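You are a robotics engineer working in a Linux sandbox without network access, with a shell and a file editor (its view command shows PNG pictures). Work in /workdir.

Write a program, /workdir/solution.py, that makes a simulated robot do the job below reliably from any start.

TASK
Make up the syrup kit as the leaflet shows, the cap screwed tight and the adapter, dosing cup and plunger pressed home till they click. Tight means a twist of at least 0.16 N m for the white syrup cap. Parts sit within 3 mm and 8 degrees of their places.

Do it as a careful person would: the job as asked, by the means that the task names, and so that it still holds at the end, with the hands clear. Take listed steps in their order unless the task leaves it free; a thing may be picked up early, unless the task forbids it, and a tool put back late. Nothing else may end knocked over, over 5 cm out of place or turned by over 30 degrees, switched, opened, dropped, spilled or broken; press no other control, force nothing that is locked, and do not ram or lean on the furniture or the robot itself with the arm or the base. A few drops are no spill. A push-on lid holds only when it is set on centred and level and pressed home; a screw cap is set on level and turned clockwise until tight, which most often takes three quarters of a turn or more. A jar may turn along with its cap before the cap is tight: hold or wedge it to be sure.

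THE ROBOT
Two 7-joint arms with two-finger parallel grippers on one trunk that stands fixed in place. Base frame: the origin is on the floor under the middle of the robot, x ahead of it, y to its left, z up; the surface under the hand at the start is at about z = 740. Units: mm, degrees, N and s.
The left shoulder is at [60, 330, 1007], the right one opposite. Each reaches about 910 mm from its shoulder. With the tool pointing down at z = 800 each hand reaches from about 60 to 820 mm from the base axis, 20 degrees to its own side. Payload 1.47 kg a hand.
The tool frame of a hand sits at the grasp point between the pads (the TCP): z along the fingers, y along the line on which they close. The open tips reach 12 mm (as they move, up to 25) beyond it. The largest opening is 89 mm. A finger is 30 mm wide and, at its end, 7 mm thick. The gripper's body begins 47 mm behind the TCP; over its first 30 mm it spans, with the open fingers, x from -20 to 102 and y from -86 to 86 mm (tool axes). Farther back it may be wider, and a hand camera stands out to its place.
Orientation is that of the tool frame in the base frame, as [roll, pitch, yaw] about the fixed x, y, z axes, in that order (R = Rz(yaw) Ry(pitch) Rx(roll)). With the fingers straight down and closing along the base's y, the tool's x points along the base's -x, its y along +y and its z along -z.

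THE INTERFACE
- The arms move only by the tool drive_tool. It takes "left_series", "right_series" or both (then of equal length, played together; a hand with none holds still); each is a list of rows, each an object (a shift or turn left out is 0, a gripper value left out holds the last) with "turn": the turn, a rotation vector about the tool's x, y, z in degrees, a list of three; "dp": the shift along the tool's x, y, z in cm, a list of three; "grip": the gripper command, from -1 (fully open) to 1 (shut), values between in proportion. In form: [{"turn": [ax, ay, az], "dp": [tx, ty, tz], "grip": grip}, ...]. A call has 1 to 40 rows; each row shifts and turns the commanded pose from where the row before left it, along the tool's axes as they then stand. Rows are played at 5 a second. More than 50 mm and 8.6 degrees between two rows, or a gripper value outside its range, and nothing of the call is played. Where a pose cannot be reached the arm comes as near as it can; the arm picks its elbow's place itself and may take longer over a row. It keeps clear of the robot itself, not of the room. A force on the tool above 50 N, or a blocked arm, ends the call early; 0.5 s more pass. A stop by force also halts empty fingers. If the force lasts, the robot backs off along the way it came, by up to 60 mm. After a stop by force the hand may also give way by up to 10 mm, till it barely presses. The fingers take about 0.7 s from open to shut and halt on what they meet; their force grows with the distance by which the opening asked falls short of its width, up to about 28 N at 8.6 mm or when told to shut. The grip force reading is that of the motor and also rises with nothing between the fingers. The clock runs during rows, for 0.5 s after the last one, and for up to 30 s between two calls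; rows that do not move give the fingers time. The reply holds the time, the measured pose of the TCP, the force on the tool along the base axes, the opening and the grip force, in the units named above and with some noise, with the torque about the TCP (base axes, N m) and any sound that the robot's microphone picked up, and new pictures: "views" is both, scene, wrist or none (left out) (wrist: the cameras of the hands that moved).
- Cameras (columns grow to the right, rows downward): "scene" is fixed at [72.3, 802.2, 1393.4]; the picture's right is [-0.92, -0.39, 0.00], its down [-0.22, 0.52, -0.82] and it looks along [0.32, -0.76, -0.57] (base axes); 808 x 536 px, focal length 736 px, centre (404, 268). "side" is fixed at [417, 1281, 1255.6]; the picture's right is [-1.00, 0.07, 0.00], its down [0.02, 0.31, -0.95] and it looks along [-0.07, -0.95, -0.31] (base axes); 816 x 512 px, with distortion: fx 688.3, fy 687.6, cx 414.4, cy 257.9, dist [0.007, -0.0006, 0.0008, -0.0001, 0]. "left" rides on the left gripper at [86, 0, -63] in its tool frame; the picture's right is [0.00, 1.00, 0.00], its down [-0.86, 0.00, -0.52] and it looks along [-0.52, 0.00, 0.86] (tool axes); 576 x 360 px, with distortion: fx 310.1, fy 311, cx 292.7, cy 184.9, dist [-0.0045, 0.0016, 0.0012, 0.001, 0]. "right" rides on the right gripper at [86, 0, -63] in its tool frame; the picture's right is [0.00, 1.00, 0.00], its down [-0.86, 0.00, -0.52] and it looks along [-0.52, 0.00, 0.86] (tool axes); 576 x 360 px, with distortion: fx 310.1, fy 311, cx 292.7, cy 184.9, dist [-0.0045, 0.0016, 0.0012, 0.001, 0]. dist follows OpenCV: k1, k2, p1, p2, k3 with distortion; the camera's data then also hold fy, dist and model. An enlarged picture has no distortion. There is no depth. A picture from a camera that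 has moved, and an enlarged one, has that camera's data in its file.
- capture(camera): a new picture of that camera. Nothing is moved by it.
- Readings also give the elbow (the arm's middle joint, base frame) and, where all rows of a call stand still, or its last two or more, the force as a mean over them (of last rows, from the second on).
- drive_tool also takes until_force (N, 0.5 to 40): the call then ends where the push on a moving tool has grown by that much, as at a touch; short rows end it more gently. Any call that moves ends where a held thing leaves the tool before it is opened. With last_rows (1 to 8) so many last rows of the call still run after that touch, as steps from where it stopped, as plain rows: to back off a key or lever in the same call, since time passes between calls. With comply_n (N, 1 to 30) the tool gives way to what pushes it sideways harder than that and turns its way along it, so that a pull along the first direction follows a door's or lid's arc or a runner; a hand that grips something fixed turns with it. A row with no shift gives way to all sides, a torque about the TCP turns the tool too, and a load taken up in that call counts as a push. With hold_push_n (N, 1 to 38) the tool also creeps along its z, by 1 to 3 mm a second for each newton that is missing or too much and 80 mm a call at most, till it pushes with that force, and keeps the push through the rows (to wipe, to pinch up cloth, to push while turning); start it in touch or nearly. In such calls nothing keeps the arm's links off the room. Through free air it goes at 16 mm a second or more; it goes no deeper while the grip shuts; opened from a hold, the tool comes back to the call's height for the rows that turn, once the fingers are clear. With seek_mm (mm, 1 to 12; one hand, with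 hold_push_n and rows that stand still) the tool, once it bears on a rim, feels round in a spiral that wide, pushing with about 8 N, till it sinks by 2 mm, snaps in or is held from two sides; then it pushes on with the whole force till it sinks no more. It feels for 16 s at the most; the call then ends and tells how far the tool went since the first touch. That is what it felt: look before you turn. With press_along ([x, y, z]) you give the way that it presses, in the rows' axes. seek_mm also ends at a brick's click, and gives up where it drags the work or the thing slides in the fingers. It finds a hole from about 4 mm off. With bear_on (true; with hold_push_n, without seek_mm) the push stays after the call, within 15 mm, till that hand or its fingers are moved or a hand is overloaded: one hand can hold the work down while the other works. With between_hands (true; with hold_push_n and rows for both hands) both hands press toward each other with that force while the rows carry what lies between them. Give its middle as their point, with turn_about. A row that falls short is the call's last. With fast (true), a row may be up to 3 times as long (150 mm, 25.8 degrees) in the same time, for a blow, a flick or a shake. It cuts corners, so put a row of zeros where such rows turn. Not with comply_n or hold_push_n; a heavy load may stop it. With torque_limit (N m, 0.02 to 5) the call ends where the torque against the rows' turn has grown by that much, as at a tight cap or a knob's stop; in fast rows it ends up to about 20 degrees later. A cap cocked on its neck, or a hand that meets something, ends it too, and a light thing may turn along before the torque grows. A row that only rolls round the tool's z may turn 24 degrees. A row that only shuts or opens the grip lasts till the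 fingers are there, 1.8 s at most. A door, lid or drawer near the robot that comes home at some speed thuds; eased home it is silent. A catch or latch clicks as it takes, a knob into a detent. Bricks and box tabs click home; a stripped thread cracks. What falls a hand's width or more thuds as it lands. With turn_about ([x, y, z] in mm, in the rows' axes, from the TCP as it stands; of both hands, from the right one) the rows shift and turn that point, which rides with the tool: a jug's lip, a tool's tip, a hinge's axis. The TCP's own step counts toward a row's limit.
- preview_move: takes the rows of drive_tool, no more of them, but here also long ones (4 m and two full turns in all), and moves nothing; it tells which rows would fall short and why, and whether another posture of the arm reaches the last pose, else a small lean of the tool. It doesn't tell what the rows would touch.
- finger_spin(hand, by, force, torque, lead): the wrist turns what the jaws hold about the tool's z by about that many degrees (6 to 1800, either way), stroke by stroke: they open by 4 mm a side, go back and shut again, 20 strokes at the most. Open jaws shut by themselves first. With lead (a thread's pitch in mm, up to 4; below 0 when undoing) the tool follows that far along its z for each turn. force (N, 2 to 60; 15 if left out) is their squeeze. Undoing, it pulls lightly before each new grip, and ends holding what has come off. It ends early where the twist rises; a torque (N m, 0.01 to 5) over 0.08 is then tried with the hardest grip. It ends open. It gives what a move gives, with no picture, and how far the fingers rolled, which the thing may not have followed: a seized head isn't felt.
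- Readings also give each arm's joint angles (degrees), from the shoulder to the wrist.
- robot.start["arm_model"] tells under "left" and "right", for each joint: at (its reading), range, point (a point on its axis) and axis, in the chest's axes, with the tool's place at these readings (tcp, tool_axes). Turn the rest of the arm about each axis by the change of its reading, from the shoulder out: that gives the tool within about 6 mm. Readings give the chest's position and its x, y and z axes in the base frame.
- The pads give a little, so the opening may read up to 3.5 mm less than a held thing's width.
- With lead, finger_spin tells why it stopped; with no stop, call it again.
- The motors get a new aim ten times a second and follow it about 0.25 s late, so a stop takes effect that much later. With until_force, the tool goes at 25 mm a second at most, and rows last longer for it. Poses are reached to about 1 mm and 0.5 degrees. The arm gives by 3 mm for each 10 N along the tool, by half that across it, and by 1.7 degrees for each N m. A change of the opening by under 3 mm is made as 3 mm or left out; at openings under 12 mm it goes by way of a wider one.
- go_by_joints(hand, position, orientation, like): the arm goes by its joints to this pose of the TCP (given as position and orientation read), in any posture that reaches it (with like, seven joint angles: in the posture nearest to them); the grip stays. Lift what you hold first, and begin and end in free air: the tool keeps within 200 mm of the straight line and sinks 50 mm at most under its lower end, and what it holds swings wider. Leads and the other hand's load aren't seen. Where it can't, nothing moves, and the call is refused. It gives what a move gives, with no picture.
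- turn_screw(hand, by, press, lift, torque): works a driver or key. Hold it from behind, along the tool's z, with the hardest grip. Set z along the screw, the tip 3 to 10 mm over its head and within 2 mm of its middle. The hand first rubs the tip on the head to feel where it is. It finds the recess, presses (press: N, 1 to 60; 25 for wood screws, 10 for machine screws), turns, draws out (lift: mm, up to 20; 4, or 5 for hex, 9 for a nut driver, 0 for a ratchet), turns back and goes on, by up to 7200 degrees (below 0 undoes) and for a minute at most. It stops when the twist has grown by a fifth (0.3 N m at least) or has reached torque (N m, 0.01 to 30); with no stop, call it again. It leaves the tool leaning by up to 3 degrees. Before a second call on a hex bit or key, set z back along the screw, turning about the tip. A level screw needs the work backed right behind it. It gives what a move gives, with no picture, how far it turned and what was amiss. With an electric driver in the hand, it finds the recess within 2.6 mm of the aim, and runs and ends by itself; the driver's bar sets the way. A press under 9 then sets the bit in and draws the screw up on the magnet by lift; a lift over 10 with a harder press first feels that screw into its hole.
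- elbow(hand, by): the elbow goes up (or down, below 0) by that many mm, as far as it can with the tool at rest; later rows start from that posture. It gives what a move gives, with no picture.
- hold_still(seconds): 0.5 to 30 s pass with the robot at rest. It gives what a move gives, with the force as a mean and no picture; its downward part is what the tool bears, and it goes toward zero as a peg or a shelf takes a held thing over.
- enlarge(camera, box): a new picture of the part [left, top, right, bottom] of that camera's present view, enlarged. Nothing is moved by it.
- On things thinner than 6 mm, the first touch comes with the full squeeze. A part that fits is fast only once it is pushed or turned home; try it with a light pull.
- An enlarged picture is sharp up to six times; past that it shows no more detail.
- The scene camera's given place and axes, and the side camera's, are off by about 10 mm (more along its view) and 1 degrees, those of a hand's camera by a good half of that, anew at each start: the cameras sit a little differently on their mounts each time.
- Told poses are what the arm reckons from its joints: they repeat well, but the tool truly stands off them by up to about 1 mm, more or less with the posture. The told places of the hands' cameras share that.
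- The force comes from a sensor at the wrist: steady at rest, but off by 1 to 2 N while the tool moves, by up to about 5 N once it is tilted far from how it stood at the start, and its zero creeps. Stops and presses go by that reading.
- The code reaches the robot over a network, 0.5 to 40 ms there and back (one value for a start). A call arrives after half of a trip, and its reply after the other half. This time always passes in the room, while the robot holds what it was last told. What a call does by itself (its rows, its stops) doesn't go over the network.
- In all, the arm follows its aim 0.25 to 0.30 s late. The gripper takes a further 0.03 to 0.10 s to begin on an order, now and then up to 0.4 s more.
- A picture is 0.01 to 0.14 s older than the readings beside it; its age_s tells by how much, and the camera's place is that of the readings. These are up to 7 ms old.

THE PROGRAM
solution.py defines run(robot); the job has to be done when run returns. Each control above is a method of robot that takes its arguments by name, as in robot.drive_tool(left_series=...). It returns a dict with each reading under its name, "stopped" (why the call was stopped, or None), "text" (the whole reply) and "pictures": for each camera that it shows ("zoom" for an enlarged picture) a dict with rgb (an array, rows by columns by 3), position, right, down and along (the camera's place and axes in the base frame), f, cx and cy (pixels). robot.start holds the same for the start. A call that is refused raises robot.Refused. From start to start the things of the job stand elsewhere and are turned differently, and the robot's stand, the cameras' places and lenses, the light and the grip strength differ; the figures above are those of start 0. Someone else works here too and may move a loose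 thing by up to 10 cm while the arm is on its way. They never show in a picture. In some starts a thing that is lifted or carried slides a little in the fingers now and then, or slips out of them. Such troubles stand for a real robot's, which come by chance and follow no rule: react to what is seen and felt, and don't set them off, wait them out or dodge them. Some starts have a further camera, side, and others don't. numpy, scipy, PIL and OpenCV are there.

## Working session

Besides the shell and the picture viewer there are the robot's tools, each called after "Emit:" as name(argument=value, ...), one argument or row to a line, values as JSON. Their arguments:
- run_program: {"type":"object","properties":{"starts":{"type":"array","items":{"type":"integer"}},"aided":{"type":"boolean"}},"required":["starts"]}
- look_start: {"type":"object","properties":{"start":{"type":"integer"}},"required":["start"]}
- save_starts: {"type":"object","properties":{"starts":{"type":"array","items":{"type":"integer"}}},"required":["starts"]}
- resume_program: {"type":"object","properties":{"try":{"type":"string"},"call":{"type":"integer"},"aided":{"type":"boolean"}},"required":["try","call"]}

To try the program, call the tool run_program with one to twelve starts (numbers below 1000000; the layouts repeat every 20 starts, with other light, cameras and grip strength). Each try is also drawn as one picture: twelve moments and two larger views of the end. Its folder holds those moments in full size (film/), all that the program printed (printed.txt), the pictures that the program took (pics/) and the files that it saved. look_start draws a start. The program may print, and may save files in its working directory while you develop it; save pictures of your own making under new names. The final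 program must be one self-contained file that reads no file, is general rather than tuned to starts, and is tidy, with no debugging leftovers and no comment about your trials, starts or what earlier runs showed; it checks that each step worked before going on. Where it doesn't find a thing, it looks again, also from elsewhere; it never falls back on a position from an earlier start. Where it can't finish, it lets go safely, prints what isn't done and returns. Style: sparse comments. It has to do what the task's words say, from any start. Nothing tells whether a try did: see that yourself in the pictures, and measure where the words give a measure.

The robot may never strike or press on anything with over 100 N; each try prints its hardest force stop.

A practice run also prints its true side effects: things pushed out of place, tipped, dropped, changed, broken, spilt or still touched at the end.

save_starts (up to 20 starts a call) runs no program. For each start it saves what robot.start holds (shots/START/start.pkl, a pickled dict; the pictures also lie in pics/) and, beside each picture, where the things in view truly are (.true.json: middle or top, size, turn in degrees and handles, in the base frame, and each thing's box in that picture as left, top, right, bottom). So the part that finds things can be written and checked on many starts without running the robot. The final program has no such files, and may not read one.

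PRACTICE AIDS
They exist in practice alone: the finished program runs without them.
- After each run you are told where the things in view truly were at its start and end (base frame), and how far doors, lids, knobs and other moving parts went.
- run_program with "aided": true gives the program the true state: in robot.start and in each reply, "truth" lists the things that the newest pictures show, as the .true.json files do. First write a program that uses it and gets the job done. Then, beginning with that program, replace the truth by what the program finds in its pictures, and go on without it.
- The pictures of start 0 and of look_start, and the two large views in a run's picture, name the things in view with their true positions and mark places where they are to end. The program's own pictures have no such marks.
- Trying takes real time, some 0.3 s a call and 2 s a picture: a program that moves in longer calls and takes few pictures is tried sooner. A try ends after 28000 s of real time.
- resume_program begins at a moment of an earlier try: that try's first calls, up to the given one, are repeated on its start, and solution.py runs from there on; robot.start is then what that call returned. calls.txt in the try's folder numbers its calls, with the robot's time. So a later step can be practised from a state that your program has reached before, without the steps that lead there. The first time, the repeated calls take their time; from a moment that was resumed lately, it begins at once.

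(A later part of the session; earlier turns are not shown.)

```bash
cd /workdir; ls dev; wc -l dev/p*.py; cat dev/mk.sh; cat dev/p0_head.py dev/p1_geom.py
```

```text
c1.py
c2.py
c3.py
c4.py
c5.py
dbg.py
dbg2.py
inj.py
mk.sh
off.py
old
p0_head.py
p1_geom.py
p2_vision.py
p3_things.py
p4_arm.py
p5_look.py
p6_job.py
sheet.py
   13 dev/p0_head.py
  204 dev/p1_geom.py
  156 dev/p2_vision.py
  372 dev/p3_things.py
  269 dev/p4_arm.py
  143 dev/p5_look.py
  305 dev/p6_job.py
 1462 total
#!/bin/bash
cd /workdir; cat dev/p[0-9]*.py "$@" > solution.py; python3 -m py_compile solution.py
"""Makes up the syrup kit: bottle, adapter, cap, dosing cup, syringe barrel and plunger.

Units are mm, degrees and N. A pose is a pair (position, rotation matrix) in the base frame.
"""
import re
from collections import namedtuple

import cv2
import numpy as np
from scipy import ndimage
from scipy.optimize import least_squares
from scipy.spatial.transform import Rotation

UP, LEVEL = np.array([0.0, 0.0, 1.0]), np.array([1.0, 1.0, 0.0])
TABLE_Z, BOARD_Z, HOLDER_Z = 740.0, 748.0, 784.0
FULL_OPENING, PADS, TWIST = 88.8, 15 * UP, 0.21
PARKED, RAISED = np.array([0.0, -52, 0, 135, 0, 97, 90]), np.array([0.0, -20, 0, 110, 0, 90, 90])


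class Trouble(Exception):
    """A step went wrong in a way that looking again and retrying may mend."""


class Missing(Trouble):
    """Something is not to be seen from anywhere."""


# ---------------------------------------------------------------- geometry

def unit(v):
    v = np.asarray(v, float)
    return v / np.maximum(np.linalg.norm(v, axis=-1, keepdims=True), 1e-12)


def length(v):
    return float(np.linalg.norm(v))


def rot(vector):
    return Rotation.from_rotvec(np.array(vector, float), degrees=True).as_matrix()


def rotvec(R):
    return Rotation.from_matrix(R).as_rotvec(degrees=True)


def angle(a, b):
    return float(np.degrees(np.arccos(np.clip(unit(a) @ unit(b), -1, 1))))


def azimuth(v):
    return float(np.degrees(np.arctan2(v[1], v[0])))


def heading(yaw):
    return rot([0, 0, yaw])[:, 0]


def align(a, b):
    """The shortest rotation that takes direction a to direction b."""
    normal = np.cross(unit(a), unit(b))
    return rot(angle(a, b) * (unit(normal) if length(normal) > 1e-9 else across(a)[0]))


def across(axis):
    """Two unit vectors square to axis and to each other."""
    axis = unit(axis)
    u = unit(np.cross(axis, np.where(np.abs(axis[..., 2:]) < 0.9, UP, [1.0, 0, 0])))
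    return u, np.cross(axis, u)


def downward(yaw, tilt=0.0):
    """Fingers down with the camera toward yaw; tilt swings the fingertips toward the camera's side."""
    return rot([0, 0, yaw]) @ np.diag([1.0, -1, -1]) @ rot([0, tilt, 0])


def straight(a, b, step):
    """Poses from a to b, at most that step and 8 degrees apart where 40 steps allow."""
    shift, spin = b[0] - a[0], rotvec(a[1].T @ b[1])
    count = int(np.clip(np.ceil(max(length(shift) / step, length(spin) / 8)), 1, 40))
    return [(a[0] + share * shift, a[1] @ rot(share * spin)) for share in np.linspace(0, 1, count + 1)]


def compose(outer, inner):
    return outer[0] + outer[1] @ inner[0], outer[1] @ inner[1]


def relative(outer, pose):
    return (pose[0] - outer[0]) @ outer[1], outer[1].T @ pose[1]


def placed(pose, spheres):
    return np.column_stack([pose[0] + spheres[:, :3] @ pose[1].T, spheres[:, 3]])


def lattice(*ranges):
    return np.stack(np.meshgrid(*ranges, indexing='ij'), -1).reshape(-1, len(ranges))


def upright(axis):
    """A rotation whose third column is axis and whose second is level."""
    side = across(axis)[0]
    return np.array([np.cross(side, unit(axis)), side, unit(axis)]).T


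def box_distance(points, low, high):
    d = np.array([np.maximum(a - p, p - b) for p, a, b in zip(np.moveaxis(points, -1, 0), low, high)])
    return np.linalg.norm(np.maximum(d, 0), axis=0) + np.minimum(d.max(0), 0)


def ring(centre, radius, count):
    """A level circle as an outline: rows of a point and its tangent."""
    t = np.linspace(0, 2 * np.pi, count, endpoint=False)
    outward = np.stack([np.cos(t), np.sin(t), 0 * t], -1)
    return np.stack([centre + radius * outward, np.cross(UP, outward)], 1)


def line(start, end, count):
    points = np.linspace(start, end, 2 * count + 1)[1::2]
    return np.stack([points, np.tile(unit(np.subtract(end, start)), (count, 1))], 1)


def rectangle(low, high, spacing):
    corners = np.array([[low[0], low[1], 0], [high[0], low[1], 0], [high[0], high[1], 0], [low[0], high[1], 0]])
    return np.vstack([line(a, b, int(length(b - a) / spacing)) for a, b in zip(corners, np.roll(corners, -1, 0))])


# ---------------------------------------------------------------- the robot's shape

def finger_reach(opening):
    """How far the fingertips stand beyond the TCP."""
    return np.sqrt(55.0 ** 2 - (opening / 2 - 9) ** 2) - 30


def gripper_spheres(opening):
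    """Rows of x, y, z and radius in the tool frame."""
    tip, y = finger_reach(opening), opening / 2
    corner = np.interp(opening, [15, 40, 89], [54, 64, 80]), np.interp(opening, [15, 40, 89], [-45, -51, -69])
    finger = np.vstack([
        lattice([-14, 14], [y + 1, y + 6], [tip - 1], [1.2]),
        lattice(np.linspace(-12, 12, 5), [y + 3.5], tip - np.array([3.6, 10, 18, 27, 36]), [3.6]),
        lattice([-3, 3], [y + 8.5], tip - np.array([13.5, 21, 29, 37]), [5.5]),
        lattice([-7, 7], [y + 11], [tip - 46], [8]),
        np.linspace([0, y + 19, tip - 54, 9], [0, *corner, 9], 4)])
    body = np.vstack([
        lattice([-8, 4, 16], np.linspace(-40, 40, 6), [-60], [13]),
        lattice([-6, 8], [-28, 0, 28], [-85], [25]),
        lattice([0], [-14, 14], [-115, -145], [39]),
        lattice([-45], [-7, 7], [-92, -112], [15]),
        [[0, 0, -175, 40], [0, -48, -166, 12], [93, 0, -81, 20], [72, 0, -96, 9], [54, 0, -108, 9]]])
    return np.vstack([finger, finger * [1, -1, 1, 1], body])


class Chain:
    """Kinematics of one arm, for many postures at once."""

    def __init__(self, start, hand):
        model = start['arm_model'][hand]
        chest, frame = np.array(start['chest position']), np.array(start['chest axes'])
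        self.rest = np.array(model['at'])
        self.low, self.high = np.array(model['range']).T
        self.points = np.array(model['point']) @ frame + chest
        self.axes = unit(np.array(model['axis']) @ frame)
        self.tcp = np.array(model['tcp']) @ frame + chest
        self.tool = rot(rotvec((np.array(model['tool_axes']) @ frame).T))
        self.side = 1 if hand == 'left' else -1

    def forward(self, joints):
        turn = np.radians(np.atleast_2d(joints) - self.rest)[:, :, None, None]
        R, shift = np.tile(np.eye(3), (len(turn), 1, 1)), 0
        points, axes = [], []
        for i in range(7):
            points.append(R @ self.points[i] + shift)
            axes.append(R @ self.axes[i])
            K = np.cross(np.eye(3), self.axes[i])
            R = R @ (np.eye(3) + np.sin(turn[:, i]) * K + (1 - np.cos(turn[:, i])) * (K @ K))
            shift = points[-1] - R @ self.points[i]
        return R @ self.tcp + shift, R @ self.tool, np.stack(points, 1), np.stack(axes, 1)

    def inverse(self, position, rotation, seeds, steps=30):
        """Postures near the seeds, with the third joint kept as it is, and which of them reach the pose."""
        q = np.array(np.atleast_2d(seeds), float)
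        for _ in range(steps):
            tcp, tool, points, axes = self.forward(q)
            miss = np.hstack([(position - tcp) / 200, np.radians(rotvec(rotation @ tool.transpose(0, 2, 1)))])
            if np.abs(miss).max() < 5e-4:
                break
            J = np.concatenate([np.cross(axes, tcp[:, None] - points) / 200, axes], 2)
            J[:, 2] = 0
            step = np.degrees(J @ np.linalg.solve(J.transpose(0, 2, 1) @ J + 2e-3 * np.eye(6), miss[..., None]))[..., 0]
            q += step / np.maximum(1, np.abs(step).max(1) / 25)[:, None]
            q[:, [4, 6]] = (q[:, [4, 6]] + 180) % 360 - 180
            q[:, [0, 1, 3, 5]] = np.clip(q, self.low, self.high)[:, [0, 1, 3, 5]]
        return q, (np.linalg.norm(miss, axis=1) < 3e-3) & (self.room(q) > 6)

    def room(self, q):
        return np.minimum(q - self.low, self.high - q).min(-1)

    def spheres(self, joints, hand_spheres):
        """Centres (posture, sphere, xyz) and radii that cover the arm and its hand."""
        tcp, tool, p, a = self.forward(joints)
        forearm, outer, wrist = a[:, 4] * -self.side, a[:, 3] * self.side, a[:, 5] * self.side
        bend = p[:, 4] - 225 * forearm
        heel = p[:, 6] - 97 * tool[:, :, 2]
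        links = [(p[:, 1], p[:, 2], 60, 5),
                 (p[:, 3] - 40 * outer, p[:, 3] + 65 * outer, 55, 3),
                 (p[:, 3] + 65 * outer, bend + 65 * outer, 52, 4),
                 (bend, p[:, 4] - 110 * forearm, 48, 3),
                 (p[:, 4] - 70 * forearm + 25 * wrist, p[:, 4] + 45 * wrist, 46, 3),
                 (p[:, 4] - 10 * wrist, heel, 46, 3),
                 (heel, p[:, 6] - 50 * tool[:, :, 2], 43, 2)]
        centres = [np.linspace(start, end, count, axis=1) for start, end, _, count in links]
        radii = [np.full(count, radius) for _, _, radius, count in links]
        centres.append(tcp[:, None] + hand_spheres[:, :3] @ tool.transpose(0, 2, 1))
        return np.concatenate(centres, 1), np.concatenate(radii + [hand_spheres[:, 3]])
```

```bash
cd /workdir; cat dev/p3_things.py
```

```text
# ---------------------------------------------------------------- the things on the table

class Thing:
    """Something of known shape, made of boxes, with an outline to know it by. Its pose is None till it is found."""

    def __init__(self, name, marks, boxes):
        self.name, self.marks, self.boxes, self.pose = name, marks, boxes, None

    def point(self, local, pose=None):
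        origin, axes = pose or self.pose
        return origin + np.asarray(local, float) @ axes.T

    def distance(self, points):
        local = (points - self.pose[0]) @ self.pose[1]
        return np.min([box_distance(local, *box) for box in self.boxes], 0)

    def hulls(self):
        return [self.point(lattice(*zip(*box))) for box in self.boxes]

    def edges(self, eye):
        return self.marks

    def likeness(self, pose, view):
        return 1.0

    def outline(self, pose, eye):
        outline = self.edges((eye - pose[0]) @ pose[1]) @ pose[1].T
        outline[:, 0] += pose[0]
        return outline


class Part(Thing):
    """A round part. Its origin is the middle of its top; profile has rows of a radius and a depth below that.

    marks are further rings: a radius, a depth and the way they face (outward, upward). bore shows through a clear wall.
    """

    def __init__(self, name, profile, marks, tint, grasp, side_grasp, rests, on_edge, bore=()):
        super().__init__(name, marks, None)
        self.radii, self.depths = np.array(profile, float).T
        self.height, self.radius = self.depths[-1], self.radii.max()
        self.tint, self.grasp, self.side_grasp, self.bore = np.array(tint), grasp, side_grasp, bore
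        self.rests, self.on_edge = rests, on_edge
        faces = np.vstack([[0, 1], unit(np.column_stack([np.diff(self.depths), np.diff(self.radii)])), [0, -1]])
        corners = [(r, d, faces[i], faces[i + 1]) for i, (r, d) in enumerate(profile)]
        corners += [(r, d, face, face) for r, d, face in marks]
        rims, normals, sharp = [], [], []
        for r, d, above, below in corners:
            rims.append(ring(-d * UP, r, int(np.clip(3.5 * r, 10, 56))))
            outward = unit(rims[-1][:, 0] * LEVEL)
            normals.append(np.stack([outward * face[0] + UP * face[1] for face in (above, below)], 1))
            sharp += [not 0.8 < np.dot(above, below) < 1] * len(outward)
        self.rims, self.normals, self.sharp = np.vstack(rims), np.vstack(normals), np.array(sharp)

    def distance(self, points):
        local = (points - self.pose[0]) @ self.pose[1]
        flat = np.stack([np.hypot(local[..., 0], local[..., 1]), -local[..., 2]], -1)
        return np.min([box_distance(flat, (-99, d0), (max(r0, r1), d1)) for r0, r1, d0, d1 in self.stages()], 0)

    def stages(self):
        return [s for s in zip(self.radii, self.radii[1:], self.depths, self.depths[1:]) if s[3] > s[2]]

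    def hulls(self):
        return [self.point(self.rims[:, 0])]

    def spheres(self):
        """Rows of x, y, z and radius that roughly fill the part."""
        depths = np.linspace(min(self.height / 2, 8), self.height - min(self.height / 2, 8), int(self.height / 10))
        return np.column_stack([-np.outer(depths, UP), np.interp(depths, self.depths, self.radii) + 2])

    def drop(self, axis):
        """How far the origin lies above the lowest point when the part leans along axis."""
        return float(np.max(self.depths * axis[2] + self.radii * np.hypot(axis[0], axis[1])))

    def width(self, start, end):
        return 2 * np.interp(np.linspace(start, end, 30), self.depths, self.radii).max()

    def holds(self, level):
        """Ways to take the part as it stands or lies: the fingers' slant to its axis, its pose in the tool frame, its width."""
        lean = angle(self.pose[1][:, 2], UP)
        if 45 < lean < 125:
            depth, middle = self.side_grasp, self.point(-self.side_grasp * UP)
            bite = min(middle[2] - level(middle) - 3, 17)
            ways = [(lean - tilt, 0, share * bite - 15.5 * abs(np.sin(np.radians(tilt))), self.width(depth - 7, depth))
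                    for tilt in (45, 35, 22, 0, -25)[:5 if self.height > 15 else 4] for share in (1, 0.6)]
        elif lean <= 45:
            depth = self.grasp
            ways = [(slant, 9 if slant else 0, 0, self.width(0, depth)) for slant in (0, 17, 34)]
        else:
            depth = max(self.height - 10, 8)
            ways = [(slant, -9, 0, self.width(depth, self.height)) for slant in (135, 155)]
        for slant, along_tips, past_axis, width in ways:
            for side in (1, -1) if slant else (1,):
                axes = rot([0, side * slant, 0]) @ downward(0)
                origin = [side * along_tips, 0, finger_reach(width)] - axes @ [-side * past_axis, 0, -depth]
                yield slant, (origin, axes), width

    def likeness(self, pose, view):
        """How well the colour at that pose agrees with the part's own."""
        depths = np.linspace(0.5, self.height / 2, 5)
        inside = np.vstack([ring(-d * UP, 0.7 * np.interp(d, self.depths, self.radii), 12)[:, 0] for d in depths])
        points = self.point(inside, pose)
        if view.shows(points).sum() < 5:
            return 0.0
        misses = np.linalg.norm(chroma(sample(view.shade, view.project(points[view.shows(points)]))) - self.tint, axis=-1)
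        return float(np.clip(1.7 - np.percentile(misses, 30) / 0.35, 0, 1))

    def contrast(self, pose, view):
        """How far the colour along the part's middle differs from that on both sides of it."""
        depths = np.linspace(0.15, 0.85, 12) * self.height
        middle, radii = self.point(-np.outer(depths, UP), pose), np.interp(depths, self.depths, self.radii)[:, None]
        side, shade = unit(np.cross(pose[1][:, 2], view.eye - pose[0])), blur(view.shade, 0.7 * view.scale(pose[0]))
        inside = np.median([sample(shade, view.project(middle + k * radii * side)) for k in np.linspace(-0.6, 0.6, 5)], 0)
        steps = np.array([inside - sample(shade, view.project(middle + k * (radii + 3.5) * side)) for k in (-1, 1)])
        return float(np.median((np.linalg.norm(chroma(steps), axis=-1) + np.abs(steps.mean(-1)) / 2).min(0)))

    def edges(self, eye):
        def flanks(stages):
            for r0, r1, d0, d1 in stages:
                cosine = (r0 - (r1 - r0) / (d1 - d0) * (eye[2] + d0)) / max(np.hypot(eye[0], eye[1]), 1e-6)
                for side in (1, -1) if abs(cosine) < 0.97 and d1 - d0 > 2.2 else ():
                    outward = heading(azimuth(eye) + side * np.degrees(np.arccos(cosine)))
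                    count = int((d1 - d0) * length(unit(eye) * LEVEL) / (2 if self.bore else 1.2)) + 1
                    yield line(r0 * outward - d0 * UP, r1 * outward - d1 * UP, count)

        facing = (self.normals * (eye - self.rims[:, :1])).sum(-1) > 0
        outline = np.vstack([self.rims[np.where(self.sharp, facing.any(1), facing[:, 0] != facing[:, 1])], *flanks(self.stages())])
        points, rays = outline[:, :1], eye - outline[:, :1]
        depths = np.concatenate([self.depths[:-1] + 0.01, np.linspace(0, self.height, 30)])
        shares = (-depths - points[..., 2]) / np.where(rays[..., 2], rays[..., 2], 1e-9)
        away = np.linalg.norm((points + shares[..., None] * rays)[..., :2], axis=-1)
        hidden = ((shares > 0.002) & (away < np.interp(depths, self.depths, self.radii) - 0.08)).any(1)
        return np.vstack([outline[~hidden], *flanks(self.bore)])


Seat = namedtuple('Seat', 'base mouth depth enough')


class Room:
    BIG_HOLE, SMALL_HOLE, PLUNGER_STAND = [-22.05, 0, 0], [34.07, 0, 0], [-40, -175, 80]

    def __init__(self):
        self.wall = -545.0
        self.board = Thing('board', rectangle((-150, -330), (150, 330), 8), [((-150, -330, -8), (150, 330, 0))])
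        self.stands = Thing('stands', None, [((-56, y - 16, 0), (-24, y + 16, 26)) for y in (-175, -120)])
        self.holder = Thing('holder', np.vstack([rectangle((-52.07, -28), (52.07, 28), 4), ring(self.BIG_HOLE, 20.65, 48),
                                                 ring(self.SMALL_HOLE, 8.18, 24)]), [((-52, -28, -36), (52, 28, 0))])
        self.leaflet = Thing('leaflet', np.vstack([rectangle((38, 15), (165, 85), 5), ring([73, 50, 0], 24, 30)]),
                             [((-215, -10, -120), (215, 300, 3))])
        top, side, far_side = (0, 1), (1, 0), (-1, 0)
        self.bottle = Part('bottle', [(12.47, 0), (12.47, 17.5), (17.2, 23.5), (20.1, 33), (20.1, 92.2), (18.3, 94)],
                           [(9.35, 0, top), *((20.1, d, side) for d in (35.5, 43.9, 77.5))], (0.25, -0.1), 16, 55, [0, 90], [])
        self.adapter = Part('adapter', [(12.05, 0), (12.05, 1.8), (9.05, 1.8), (9.05, 11.2), (7.8, 12.6)], [(2.15, 0, top)],
                            (-0.5, -0.05), 4, 7, [0, 72, 180], [25, 40])
        self.cap = Part('cap', [(14.85, 0), (15.9, 1.15), (15.9, 20)], [(16.1, 2.3, side)], (0, 0), 12, 10, [0, 90, 180], [16, 25])
        self.cup = Part('cup', [(18, 0), (18, 20.3)], [(18, -1, far_side), *((18, d, side) for d in (5, 10, 15))],
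                        (0, 0), 9, 10, [0, 90, 180], [15, 23])
        self.barrel = Part('barrel', [(13, 0), (13, 2), (7.6, 2), (7.6, 66.8), (5.2, 70), (2, 70), (2, 76)],
                           [(6.3, 0, top)], (0, 0), 8, 35, [85], [78, 93], bore=[(6.3, 6.3, 6, 66)])
        self.plunger = Part('plunger', [(9, 0), (9, 2), (5.17, 2), (5.17, 72.6), (5.6, 72.6), (5.6, 77.5), (4.45, 80)], [],
                            (0.35, 0.65), 8, 32, [87], [80, 94])
        self.parts = [self.bottle, self.adapter, self.cap, self.cup, self.barrel, self.plunger]
        self.seats = {self.bottle: Seat(self.holder, self.BIG_HOLE, 32, 20),
                      self.adapter: Seat(self.bottle, [0, 0, 0], 10.8, 6),
                      self.cap: Seat(self.adapter, [0, 0, 0], 16.3, 7),
                      self.cup: Seat(self.cap, [0, 0, 0], 20.3, 10),
                      self.barrel: Seat(self.holder, self.SMALL_HOLE, 32, 16),
                      self.plunger: Seat(self.barrel, [0, 0, 0], 65, 25)}
        self.kit, self.clicks = [self.holder], 0

    def over_seat(self, part, depth):
        """The part's pose when its lower end is that deep in its seat."""
        seat = self.seats[part]
        return seat.base.point(seat.mouth) + (part.height - depth) * UP, np.eye(3)

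    def home(self, part):
        return self.over_seat(part, self.seats[part].depth)

    def is_seated(self, part):
        seat = self.seats[part]
        if seat.base not in self.kit:
            return False
        off = part.point(-part.height * UP) - seat.base.point(seat.mouth)
        return length(off * LEVEL) < 9 and -off[2] > seat.enough and angle(part.pose[1][:, 2], UP) < 8

    def made_places(self, part):
        """Lists of poses that a part may have in a place made for it: its seat, and the plunger's stand."""
        seat = self.seats[part]
        if seat.base in self.kit:
            yield [self.over_seat(part, depth) for depth in np.arange(seat.depth, 0.6 * seat.enough, -4)]
        if part is self.plunger:
            yield [(self.board.point(self.PLUNGER_STAND), np.eye(3))]

    def shift_kit(self, thing, pose):
        """Sets a thing's pose; where it belongs to the kit, the rest of that goes along."""
        if thing in self.kit:
            origin, axes = self.holder.pose
            moved = pose if thing is self.holder else (origin + (pose[0] - thing.pose[0]) * LEVEL, axes)
            for member in self.kit[::-1]:
                member.pose = compose(moved, relative(self.holder.pose, member.pose))
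        thing.pose = pose

    def things(self, ignore=()):
        things = [self.board, self.stands, self.holder, self.leaflet, *self.parts]
        return [thing for thing in things if thing.pose and thing not in ignore]

    def distance(self, points, ignore=()):
        """To the table, the wall on the right, the robot's stand and the things found so far."""
        bounds = [points[..., 2] - TABLE_Z, points[..., 1] - self.wall, box_distance(points, (-300, -420, 0), (130, 420, 880))]
        return np.min(bounds + [thing.distance(points) for thing in self.things(ignore)], 0)

    def level(self, point):
        """The height of the board or the table under a point."""
        return BOARD_Z if self.off_board(point) < 0 else TABLE_Z

    def off_board(self, points):
        """How far points lie beyond the board's edge, seen from above."""
        return box_distance(((points - self.board.pose[0]) @ self.board.pose[1])[..., :2], (-150, -330), (150, 330))

    def seen(self, thing):
        """A function that gives what a view shows of the thing's outline at a pose."""
        def outline_at(pose, view):
            outline = thing.outline(pose, view.eye)
            outline = outline[view.shows(outline[:, 0])]
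            path = outline[:, :1] + np.geomspace(1.5, 200, 24)[:, None] * unit(view.eye - outline[:, :1])
            for other in self.things([thing, self.board, self.leaflet]):
                carried = thing is self.holder and other in self.kit
                clear = (other.distance(thing.point((path - pose[0]) @ pose[1]) if carried else path) > -0.3).all(1)
                outline, path = outline[clear], path[clear]
            return outline
        return outline_at

    def search(self, thing, view, poses, span, cell, spread, tries=3, frame=np.eye(3)):
        """Tries the poses, shifted by up to span along the frame's x and y, and fits the best; returns it and its merit."""
        outline_at = self.seen(thing)
        outlines = [thing.outline(pose, view.eye) if np.max(span) > 20 else outline_at(pose, view) for pose in poses]
        choices = [(pose, outline) for pose, outline in zip(poses, outlines) if len(outline) >= 12]
        if not choices:
            return None, 0.0
        middle = np.vstack([outline[:, 0] for _, outline in choices]).mean(0)
        found = scan(view, [outline for _, outline in choices], (middle, frame), span, cell)
        results = []
        for i in np.argsort([-score for score, _ in found])[:tries]:
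            pose = choices[i][0]
            pose, support = fit(outline_at, (pose[0] + found[i][1], pose[1]), [view], spread, 2.5 * cell, frame)
            shown = len(outline_at(pose, view)) / len(thing.outline(pose, view.eye))
            results.append((pose, support * min(1.0, shown / 0.5) * thing.likeness(pose, view)))
        return max(results, key=lambda result: result[1])

    def confirm(self, thing, pose, views, spread, reach, slack):
        """Fits a pose to several views at once; returns it and its merit."""
        outline_at = self.seen(thing)
        pose, support = fit(outline_at, pose, views, spread, reach, slack=slack)
        outlines = [outline_at(pose, view) for view in views]
        clear, like = np.average([(clarity(view, outline), thing.likeness(pose, view)) for view, outline in zip(views, outlines)],
                                 0, [len(outline) + 0.1 for outline in outlines])
        return pose, np.sqrt(support * clear) * like

    def measure(self, thing, views, tilt):
        """The pose of a thing near where it was, and its merit. tilt: how far it may lean unexpectedly."""
        middle, spread = np.vstack(thing.hulls()).mean(0), [5, 5, 2, tilt, tilt, 3]
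        turns = range(-12, 13, 2) if 45 < angle(thing.pose[1][:, 2], UP) < 135 else [0]
        poses = [compose((middle, rot(turn * UP)), (thing.pose[0] - middle, thing.pose[1])) for turn in turns]
        frames = [np.eye(3) if angle(view.eye - middle, UP) < 60 else upright(view.eye - middle) for view in views]
        found = [self.search(thing, view, poses, 12, 0.5, spread, frame=frame) for view, frame in zip(views, frames)]
        fits = [self.confirm(thing, pose, views, spread, 1.2, 0.3) for pose, _ in found if pose]
        fits.append(self.confirm(thing, thing.pose, views, spread, 2.5, 0.3))
        return max(((pose, merit * np.interp(abs(pose[0] - thing.pose[0])[2], [5, 11], [1, 0.6])) for pose, merit in fits),
                   key=lambda result: result[1])

    def measure_held(self, part, view, tool, hold):
        """The pose in the tool frame of a part that may have slid or swung between the fingers, and its merit."""
        axis, side, found = tool[1] @ hold[1][:, 2], tool[1][:, 1], []
        if abs(axis @ unit(part.point(-part.height / 2 * UP, compose(tool, hold)) - view.eye)) > 0.9:
            axis = np.cross(axis, side)
        normal = unit(np.cross(side, axis))
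        frame = np.column_stack([side, np.cross(normal, side), normal])
        for swings, span, spread in ([0], 3, [0.5, 1.5, 0.3, 2, 1, 1]), (range(-24, 25, 3), (4, 12), [1, 4, 1, 5, 3, 3]):
            poses = [compose(tool, compose((PADS, rot([0, swing, 0])), (hold[0] - PADS, hold[1]))) for swing in swings]
            found.append(self.search(part, view, poses, span, 0.4, spread, 4, frame))
        pose, merit = found[found[1][1] > found[0][1] + 0.12]
        return pose and relative(tool, pose), merit

    def find_flat(self, thing, view):
        """Looks for the board, the holder or the leaflet in a wide picture: anywhere, or round where it was."""
        ahead, level, yaws, slope, cell = {self.board: (470, BOARD_Z, range(-14, 15, 2), 0, 5.0),
                                           self.holder: (470, HOLDER_Z, range(0, 360, 6), 0, 2.5),
                                           self.leaflet: (700, TABLE_Z, range(-125, -54, 3), 62, 2.5)}[thing]
        middle, span = (thing.pose[0], 130) if thing.pose else (np.array([ahead, 0, level]), 400)
        poses = [(middle, rot([0, 0, yaw]) @ rot([slope, 0, 0])) for yaw in yaws]
        pose, merit = self.search(thing, view, poses, span, cell, [9, 9, 4, 0.5, 0.5, 4], 5)
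        if pose:
            pose = view.onto(view.project(pose[0]), level), rot(azimuth(pose[1][:, 0]) * UP) @ rot([slope, 0, 0])
        return pose, merit

    def find_part(self, part, view, spot):
        """Looks for a part round the place where a spot is seen; yields a pose and its merit for each way it may rest."""
        size, off_board = np.hypot(part.height / 2, part.radius), self.off_board(spot)
        near = view.project(spot + lattice(np.arange(-14, 15, 2), np.arange(-14, 15, 2), [0]))
        if np.percentile(np.linalg.norm(chroma(sample(view.shade, near)) - part.tint, axis=-1), 8) > 0.3:
            return
        level = HOLDER_Z if spot[2] > HOLDER_Z else BOARD_Z if off_board < 8 else TABLE_Z
        ways = [([lean], level, 4 if lean % 180 else 0.3) for lean in part.rests]
        if abs(off_board) < size + 5:
            ways.append((part.on_edge, TABLE_Z, 4))
        for leans, floor, sway in ways:
            poses = []
            for lean in leans:
                for yaw in np.linspace(0, 360, int(3 * size * np.sin(np.radians(lean))) + 1, endpoint=False):
                    axis = rot([0, 0, yaw]) @ rot([0, lean, 0]) @ UP
                    middle = view.onto(view.project(spot), floor + part.drop(axis) - axis[2] * part.height / 2)
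                    pose = middle + axis * part.height / 2, upright(axis)
                    lowest = part.point(part.rims[(part.rims[:, 0] @ pose[1][2]).argmin(), 0], pose)
                    if leans is not part.on_edge or self.off_board(lowest) - self.off_board(middle) > 0.3 * size:
                        poses.append(pose)
            yield self.search(part, view, poses, 14 + 0.5 * size, 1.0, [5, 5, sway / 4, sway, sway, 3])

    def verify(self, part, pose, views):
        """Fits a guessed pose to the views that show it best, one from each place; returns it and its merit."""
        shown = sorted(((view.shows(part.outline(pose, view.eye)[:, 0]).mean(), view) for view in views), key=lambda pair: pair[0])
        views = list({tuple(view.eye.round(-1)): view for share, view in shown if share >= 0.7 * shown[-1][0]}.values())
        sway = 0.3 if abs(pose[1][2, 2]) > 0.9998 else 3
        pose, merit = max((self.confirm(part, pose, views, [5, 5, sway, sway, sway, 3], reach, 1.0) for reach in (5, 2)),
                          key=lambda result: result[1])
        if all(length(pose[0] - place[0]) > 8 for places in self.made_places(part) for place in places):
            body = np.vstack([part.rims[:, 0], np.linspace(0, -part.height, 10)[:, None] * UP])
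            merit *= np.interp(abs(self.distance(part.point(body, pose)).min()), [3, 12], [1, 0])
            merit *= np.interp(np.mean([part.contrast(pose, view) for view in views]), [0, 0.07], [0.4, 1])
        usual = angle(pose[1][:, 2], UP) < 45 or part is self.barrel
        return pose, merit * (1 if usual else 0.7) * (1 if len(views) > 1 else 0.9) * min(1.0, shown[-1][0] / 0.7)

    def recognise(self, guesses, views):
        """Gives each part the guessed pose that holds up best in all views, with no two parts in one place."""
        checked = []
        for part in self.parts:
            tried = []
            for _, pose, merit in sorted((guess for guess in guesses if guess[0] is part), key=lambda guess: -guess[2]):
                if merit > 0.24 and len(tried) < 14 and all(length(pose[0] - other) > 3 for other in tried):
                    tried.append(pose[0])
                    checked.append((part, *self.verify(part, pose, views)))
        for part, pose, merit in sorted(checked, key=lambda guess: -guess[2]):
            middle = part.point(-part.height / 2 * UP, pose)
            free = all(other.distance(middle) > 4 for other in self.parts if other.pose and other not in self.kit)
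            if free and not part.pose and merit > (0.28 if part is self.barrel else 0.35):
                part.pose = pose
                if self.is_seated(part):
                    self.kit.append(part)

    def spots(self, view, margin):
        """Places on the board and that far round it where something unknown stands out, the clearest first."""
        grid = np.stack(np.meshgrid(*map(np.arange, view.size)), -1)
        places = view.onto(grid, BOARD_Z)
        off_board = self.off_board(places)
        odd = np.full(off_board.shape, 0.4, np.float32)
        for outside in off_board, -off_board:
            nearest = ndimage.distance_transform_edt(outside > -7, return_distances=False, return_indices=True)
            ground = cv2.medianBlur(np.clip(view.shade[tuple(nearest)] * 45, 0, 255).astype(np.uint8), 55) / np.float32(45)
            change = blur(view.shade - ground, 1.2)
            light = change.mean(-1)
            contrast = np.linalg.norm(chroma(change), axis=-1) + 0.25 * np.maximum(light, 0) + 0.3 * np.maximum(-light - 0.35, 0)
            odd = np.where(outside < 3, np.minimum(odd, contrast), odd)
        free = ((off_board < margin) & (places[..., 1] > self.wall + 30)
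                & ((places - self.board.pose[0]) @ self.board.pose[1][:, 0] > -178)).astype(np.uint8)
        for hull in [hull for thing in self.things([self.board]) for hull in thing.hulls()]:
            if ((hull - view.eye) @ view.axes[:, 2]).min() > 20:
                cv2.fillConvexPoly(free, cv2.convexHull(view.project(hull).astype(np.int32)), 0)
        for *centre, radius in view.screen:
            cv2.circle(free, view.project(np.array(centre)).astype(int).tolist(), int(1.4 * radius * view.scale(centre)), 0, -1)
        odd = blur(cv2.morphologyEx(odd * cv2.erode(free, np.ones((5, 5))), cv2.MORPH_OPEN, np.ones((4, 4))), 4)
        peaks = (odd == ndimage.maximum_filter(odd, 17)) & (odd > 0.03)
        return view.onto(grid[peaks][np.argsort(-odd[peaks])], BOARD_Z + 8)
```

```bash
cd /workdir; cat dev/p6_job.py
```

```text
# ---------------------------------------------------------------- the job

ROLLS = rot(np.outer(np.arange(0, 360, 15), UP))
Reach = namedtuple('Reach', 'worth rotation joints')
Plan = namedtuple('Plan', 'arm hold width opening pick place goal')


class Job:
    def __init__(self, robot):
        room = self.room = Room()
        self.arms = left, right = Arm(robot, 'left', room), Arm(robot, 'right', room)
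        left.other, right.other = right, left
        self.eyes = Surveyor(room, self.arms)
        self.to_do = list(room.parts)

    def reach(self, arm, pose, hold, opening, rise=None, ignore=()):
        """The best way for the hand to have a part at that pose, and the posture from which to go there."""
        R = pose[1] @ ROLLS @ hold[1].T
        R = R[R[:, 2, 2] < -0.35]
        if not len(R):
            return None
        positions = pose[0] - R @ hold[0]
        near, reached = arm.postures(positions, R)
        far, too = arm.chain.inverse(positions + (rise * UP if rise else -65 * R[:, :, 2]), R, near)
        gap, room = arm.clearance(near, opening, ignore), arm.clearance(far, opening, ignore)
        crossing = np.maximum(-arm.chain.side * (positions - 200 * R[:, :, 2])[:, 1], 0)
        strain = (np.abs(near[:, 4]) / 15 + np.maximum(np.abs(near[:, 6]) - 110, 0) / 10 + np.abs(near[:, 6]) / 100
                  + np.maximum(70 - near[:, 3], 0) / 6 + np.maximum(25 - arm.chain.room(far), 0) / 4 + crossing / 70
                  + 2 * ((R @ CAMERA_AXES)[:, 2, 2] > -0.5))
        worth = np.where(reached & too & (gap > 1) & (room > 8), np.minimum(gap, 10) + np.minimum(room, 45) / 6 - strain, -np.inf)
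        best = worth.argmax()
        return Reach(worth[best], R[best], far[best]) if np.isfinite(worth[best]) else None

    def picks(self, part, steepest):
        """The possible ways to pick a part up with the fingers slanting no more than that to its axis, the best first."""
        picks = []
        for slant, hold, width in part.holds(self.room.level):
            for arm in self.arms if slant <= steepest else ():
                for spare in 14, 6:
                    pick = self.reach(arm, part.pose, hold, width + spare, ignore=[part])
                    if pick:
                        pick = pick._replace(worth=pick.worth + spare / 3 - slant / 15)
                        picks.append(Plan(arm, hold, width, width + spare, pick, None, None))
                        break
        return sorted(picks, key=lambda plan: -plan.pick.worth)[:10]

    def complete(self, picks, part, goal):
        """The best of the picks with which the part can be brought to the goal."""
        plans = [plan._replace(place=self.reach(plan.arm, goal, plan.hold, plan.width + 10, 70, [part])) for plan in picks]
        return max((plan for plan in plans if plan.place), key=lambda plan: plan.pick.worth + plan.place.worth, default=None)

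    def free_places(self, part):
        """Poses in which the part can be put down on the board: standing before lying, and near the holder."""
        room = self.room
        spots = room.board.point(lattice(np.arange(-100, 61, 40), np.arange(-270, 271, 45), [0]))
        gaps = np.min([thing.distance(spots + 10 * UP) for thing in room.things([room.board, part])], 0)
        spots = spots[np.argsort(np.linalg.norm(spots - room.holder.pose[0], axis=1) - 6 * np.minimum(gaps, 90))[:5]]
        standing = [] if part in (room.barrel, room.plunger) else [UP]
        for axis in standing + [unit(heading(yaw) + 0.09 * UP) for yaw in (180, 120, 240, 75, 285)]:
            for spot in spots:
                yield spot + axis * LEVEL * part.height / 2 + (part.drop(axis) + 8) * UP, upright(axis)

    def choose(self, part, choosy):
        """A plan that takes the part to its seat or, where that can't be done (well) in one go, to a better place."""
        picks = self.picks(part, 68 if part.height > 50 else 0)
        plan = self.complete(picks, part, self.room.over_seat(part, self.room.seats[part].enough))
        if plan and (plan.pick.worth > 3 or not choosy):
            return plan
        picks = self.picks(part, 180)
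        for goal in self.free_places(part):
            detour = self.complete(picks, part, goal)
            if detour and (not plan or detour.pick.worth > plan.pick.worth + 3):
                return detour._replace(goal=goal)
            if detour:
                break
        if not plan:
            raise Trouble(f'there is no way to take the {part.name}')
        return plan

    def pick_up(self, part, choosy):
        for _ in range(3):
            plan, before = self.choose(part, choosy), part.pose
            arm = plan.arm
            arm.other.park()
            arm.travel(plan.pick.joints)
            arm.grip(plan.opening)
            self.eyes.look(arm, part, 6)
            if length(part.pose[0] - before[0]) < 5 and angle(part.pose[1][:, 2], before[1][:, 2]) < 8:
                break
        axis = part.pose[1][:, 2] if angle(part.pose[1][:, 2], UP) > 4 else UP
        R = align(plan.pick.rotation @ plan.hold[1][:, 2], axis) @ plan.pick.rotation
        arm.settle(part.pose[0] - 24 * R[:, 2], R, plan.hold[0], 0.5)
        goal = part.pose[0] - R @ plan.hold[0]
        if arm.move(goal, R, step=5, until_force=5) and length(arm.pose[0] - goal) > 2.5:
            raise Trouble(f'the fingers met something beside the {part.name}')
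        arm.hold = relative(arm.pose, (part.pose[0], upright(axis)))
        seen = self.eyes.look_in_hand(arm, part)
        if not seen or length(part.point((PADS - arm.hold[0]) @ arm.hold[1], seen) - PADS) > 4:
            raise Trouble(f'the {part.name} has moved')
        if not -4.5 < arm.grip(0) - plan.width < 1.5:
            raise Trouble(f'the fingers did not shut on the {part.name}')
        arm.part, arm.hold = part, (arm.hold[0] * [1, 0, 1], arm.hold[1])
        arm.taken_from, part.pose = part.pose, None
        arm.lift()
        return plan

    def carry(self, arm, goal, above):
        """Takes the part in the hand to that far above the goal."""
        way = self.reach(arm, goal, arm.hold, arm.opening + 10, above)
        if not way:
            raise Trouble(f'there is no way to bring the {arm.part.name} to its place')
        arm.ferry(way.joints)

    def aim(self, arm, axis):
        """Looks at how the part sits in the fingers; returns the tool's rotation that sets it along axis."""
        arm.hold = self.eyes.look_in_hand(arm, arm.part) or arm.hold
        return align(arm.pose[1] @ arm.hold[1][:, 2], axis) @ arm.pose[1]

    def let_go(self, arm, opening=None):
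        arm.part = None
        arm.grip(opening or arm.opening + 12)
        arm.shift(-30 * arm.pose[1][:, 2], step=8)
        for by in -35 * arm.pose[1][:, 2], 35 * UP:
            if arm.can_move(by):
                arm.shift(by)
                break

    def put_down(self, arm, goal):
        self.carry(arm, goal, 45)
        R = self.aim(arm, goal[1][:, 2])
        arm.settle(goal[0] + 30 * UP, R, arm.hold[0], 0.5)
        arm.shift(-50 * UP, step=3, until_force=3)
        arm.part.pose = compose(arm.pose, arm.hold)
        self.let_go(arm)

    def set_in(self, arm, part):
        """Lowers the part in the hand into its seat, feeling for the way in where it lands on the rim."""
        room, seat = self.room, self.room.seats[part]
        self.carry(arm, room.over_seat(part, seat.enough), seat.enough + (30 if part is room.bottle else 50))
        self.eyes.look(arm, seat.base, {room.holder: 0.1, room.barrel: 3}.get(seat.base, 1))
        R = self.aim(arm, UP)
        mouth, end = seat.base.point(seat.mouth), part.point(-part.height * UP, arm.hold)

        def offset():
            return arm.pose[0] + arm.pose[1] @ end - mouth

        def is_in():
            return -offset()[2] > seat.enough

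        def lower(force, step):
            return arm.shift(-(offset()[2] + seat.depth + 9) * UP, step=step, until_force=force)

        # The barrel stands loosely and would be dragged along, so the plunger taps for its bore.
        taps = [(2, 0), (-2, 0), (0, 2), (0, -2), (4, 0), (-4, 0)] if part is room.plunger else []
        for tap in (0, 0), *taps:
            arm.settle(mouth + unit(R.T[:2] * LEVEL).T @ tap + 5 * UP, R, end)
            touched = lower(3, 2) and (is_in() or lower(4 if taps else 7, 1))
            if is_in():
                break
        if not is_in() and not taps:
            arm.play([{}] * 3, hold_push_n=8, seek_mm=3.5, press_along=(-UP @ arm.pose[1]).tolist())
        if not is_in() or not touched:
            raise Trouble(f'the {part.name} did not go into its place')
        room.shift_kit(seat.base, (seat.base.pose[0] + offset() * LEVEL, seat.base.pose[1]))
        part.pose = room.over_seat(part, min(-offset()[2], seat.depth))

    def install(self, part):
        room = self.room
        for choosy in True, False, False:
            plan = self.pick_up(part, choosy)
            arm = plan.arm
            if not plan.goal:
                break
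            self.put_down(arm, plan.goal)
            self.eyes.look(arm, part, 6)
        else:
            raise Trouble(f'the {part.name} could not be brought into a good position')
        for last in False, False, True:
            try:
                self.set_in(arm, part)
                break
            except Trouble:
                if last or not arm.part:
                    raise
                arm.lift()
                self.eyes.find_holder(arm)
        arm.part = None
        if part is room.cap:
            self.screw(arm, 6)
        self.let_go(arm)
        self.eyes.look(arm, part, 3)
        if not room.is_seated(part):
            raise Trouble(f'the {part.name} does not sit in its place')
        room.kit.append(part)

    def hover(self, part, hold, opening):
        """Brings a hand over a part of the kit; returns the arm."""
        ways = [(arm, self.reach(arm, (part.pose[0], np.eye(3)), hold, opening, ignore=[part])) for arm in self.arms]
        ways = [(arm, way) for arm, way in ways if way]
        if not ways:
            raise Trouble(f'there is no way to reach the {part.name}')
        arm, way = max(ways, key=lambda pair: pair[1].worth + 5 * (length(pair[0].pose[0] - part.pose[0]) < 150))
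        arm.other.park()
        arm.travel(way.joints)
        arm.grip(opening)
        return arm

    def press(self, part):
        """Presses a part with the shut fingertips till it clicks."""
        room, tips = self.room, finger_reach(0) * UP
        arm = self.hover(part, (tips + 5 * UP, downward(0)), 0)
        self.eyes.look(arm, part, 2)
        lowest = min(room.home(part)[0][2], part.pose[0][2]) - 10
        arm.settle(part.pose[0] + 4 * UP, align(arm.pose[1][:, 2], -UP) @ arm.pose[1], tips, 0.5)
        if arm.move(arm.pose[0] * LEVEL + lowest * UP + tips, step=2, until_force=4):
            spot = arm.pose[0]
            for force in 6, 12, 18, 24, 30, 36:
                if not room.clicks:
                    arm.bear(force, spot)
        arm.ease_off()
        arm.shift(65 * UP)
        if not room.clicks:
            raise Trouble(f'the {part.name} did not click')

    def screw(self, arm, push):
        """One clockwise stroke with the cap in the fingers; returns its angle if the twist ended it, else None."""
        spot, before = arm.pose[0], arm.joints[6]
        for force in np.arange(6, push + 1, 6):
            arm.bear(force, spot)
        rows = int(min(160 + arm.chain.side * arm.joints[6], 320) / 8)
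        stopped = arm.play([{'turn': [0, 0, 8]}] * max(rows, 1), hold_push_n=push, torque_limit=TWIST, bear_on=True,
                           turn_about=arm.hold[0].tolist())
        tight = stopped and 'torque' in arm.reply['stopped']
        arm.ease_off()
        return abs(arm.joints[6] - before) if tight else None

    def tighten(self, cap):
        """Turns the cap stroke by stroke; pushing down on it keeps the bottle from turning along."""
        _, hold, width = next(cap.holds(self.room.level))
        arm, turned = self.hover(cap, hold, width + 14), None
        for push in 24, 24, 24, 30, 30, 30:
            arm.travel(np.append(arm.joints[:6], arm.chain.side * 160))
            self.eyes.look(arm, cap, 1)
            R = align(arm.pose[1][:, 2], -UP) @ arm.pose[1]
            arm.settle(cap.pose[0] + 16 * UP, R, hold[0], 0.3)
            arm.move(cap.pose[0] - R @ hold[0], R, step=5, until_force=5)
            if abs(arm.grip(0) - width + 1) > 2.5:
                raise Trouble('the fingers did not shut on the cap')
            arm.hold = hold
            turned = self.screw(arm, push)
            self.let_go(arm, width + 14)
            if turned is not None and turned < 45:
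                return
        raise Trouble('the cap did not come tight')

    def free_hands(self):
        """Puts down whatever is held, and takes the hands out of the way."""
        for arm in self.arms:
            if arm.part:
                arm.lift()
                self.eyes.find_holder(arm)
                goals = (goal for goal in self.free_places(arm.part) if self.reach(arm, goal, arm.hold, arm.opening + 10, 45))
                self.put_down(arm, next(goals, arm.taken_from))
            elif arm.pose[0][2] < 930:
                self.let_go(arm)
        for arm in sorted(self.arms, key=lambda arm: -abs(arm.pose[0][1])):
            arm.park()

    def work(self):
        """Does the steps that are left, beginning with a fresh look at everything."""
        room = self.room
        self.free_hands()
        if not self.eyes.ready:
            self.eyes.find_fixtures()
        self.to_do[0].pose = None
        while self.to_do:
            part = self.to_do[0]
            if not part.pose:
                self.eyes.survey(self.to_do)
            if part not in room.kit:
                room.clicks = 0
                self.install(part)
            if part is room.cap:
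                self.tighten(part)
            elif part in (room.adapter, room.cup, room.plunger):
                self.press(part)
            part.pose = part.pose[0] * LEVEL + room.home(part)[0] * UP, part.pose[1]
            self.to_do.pop(0)


def persist(step, tries):
    for _ in range(tries):
        try:
            return step()
        except Exception as trouble:
            print('Setback:', trouble)
            if isinstance(trouble, Missing):
                break


def run(robot):
    job = Job(robot)
    persist(job.work, 14)
    persist(job.free_hands, 3)
    print('Not done: ' + ', '.join(part.name for part in job.to_do) if job.to_do else 'The kit is made up.')
```

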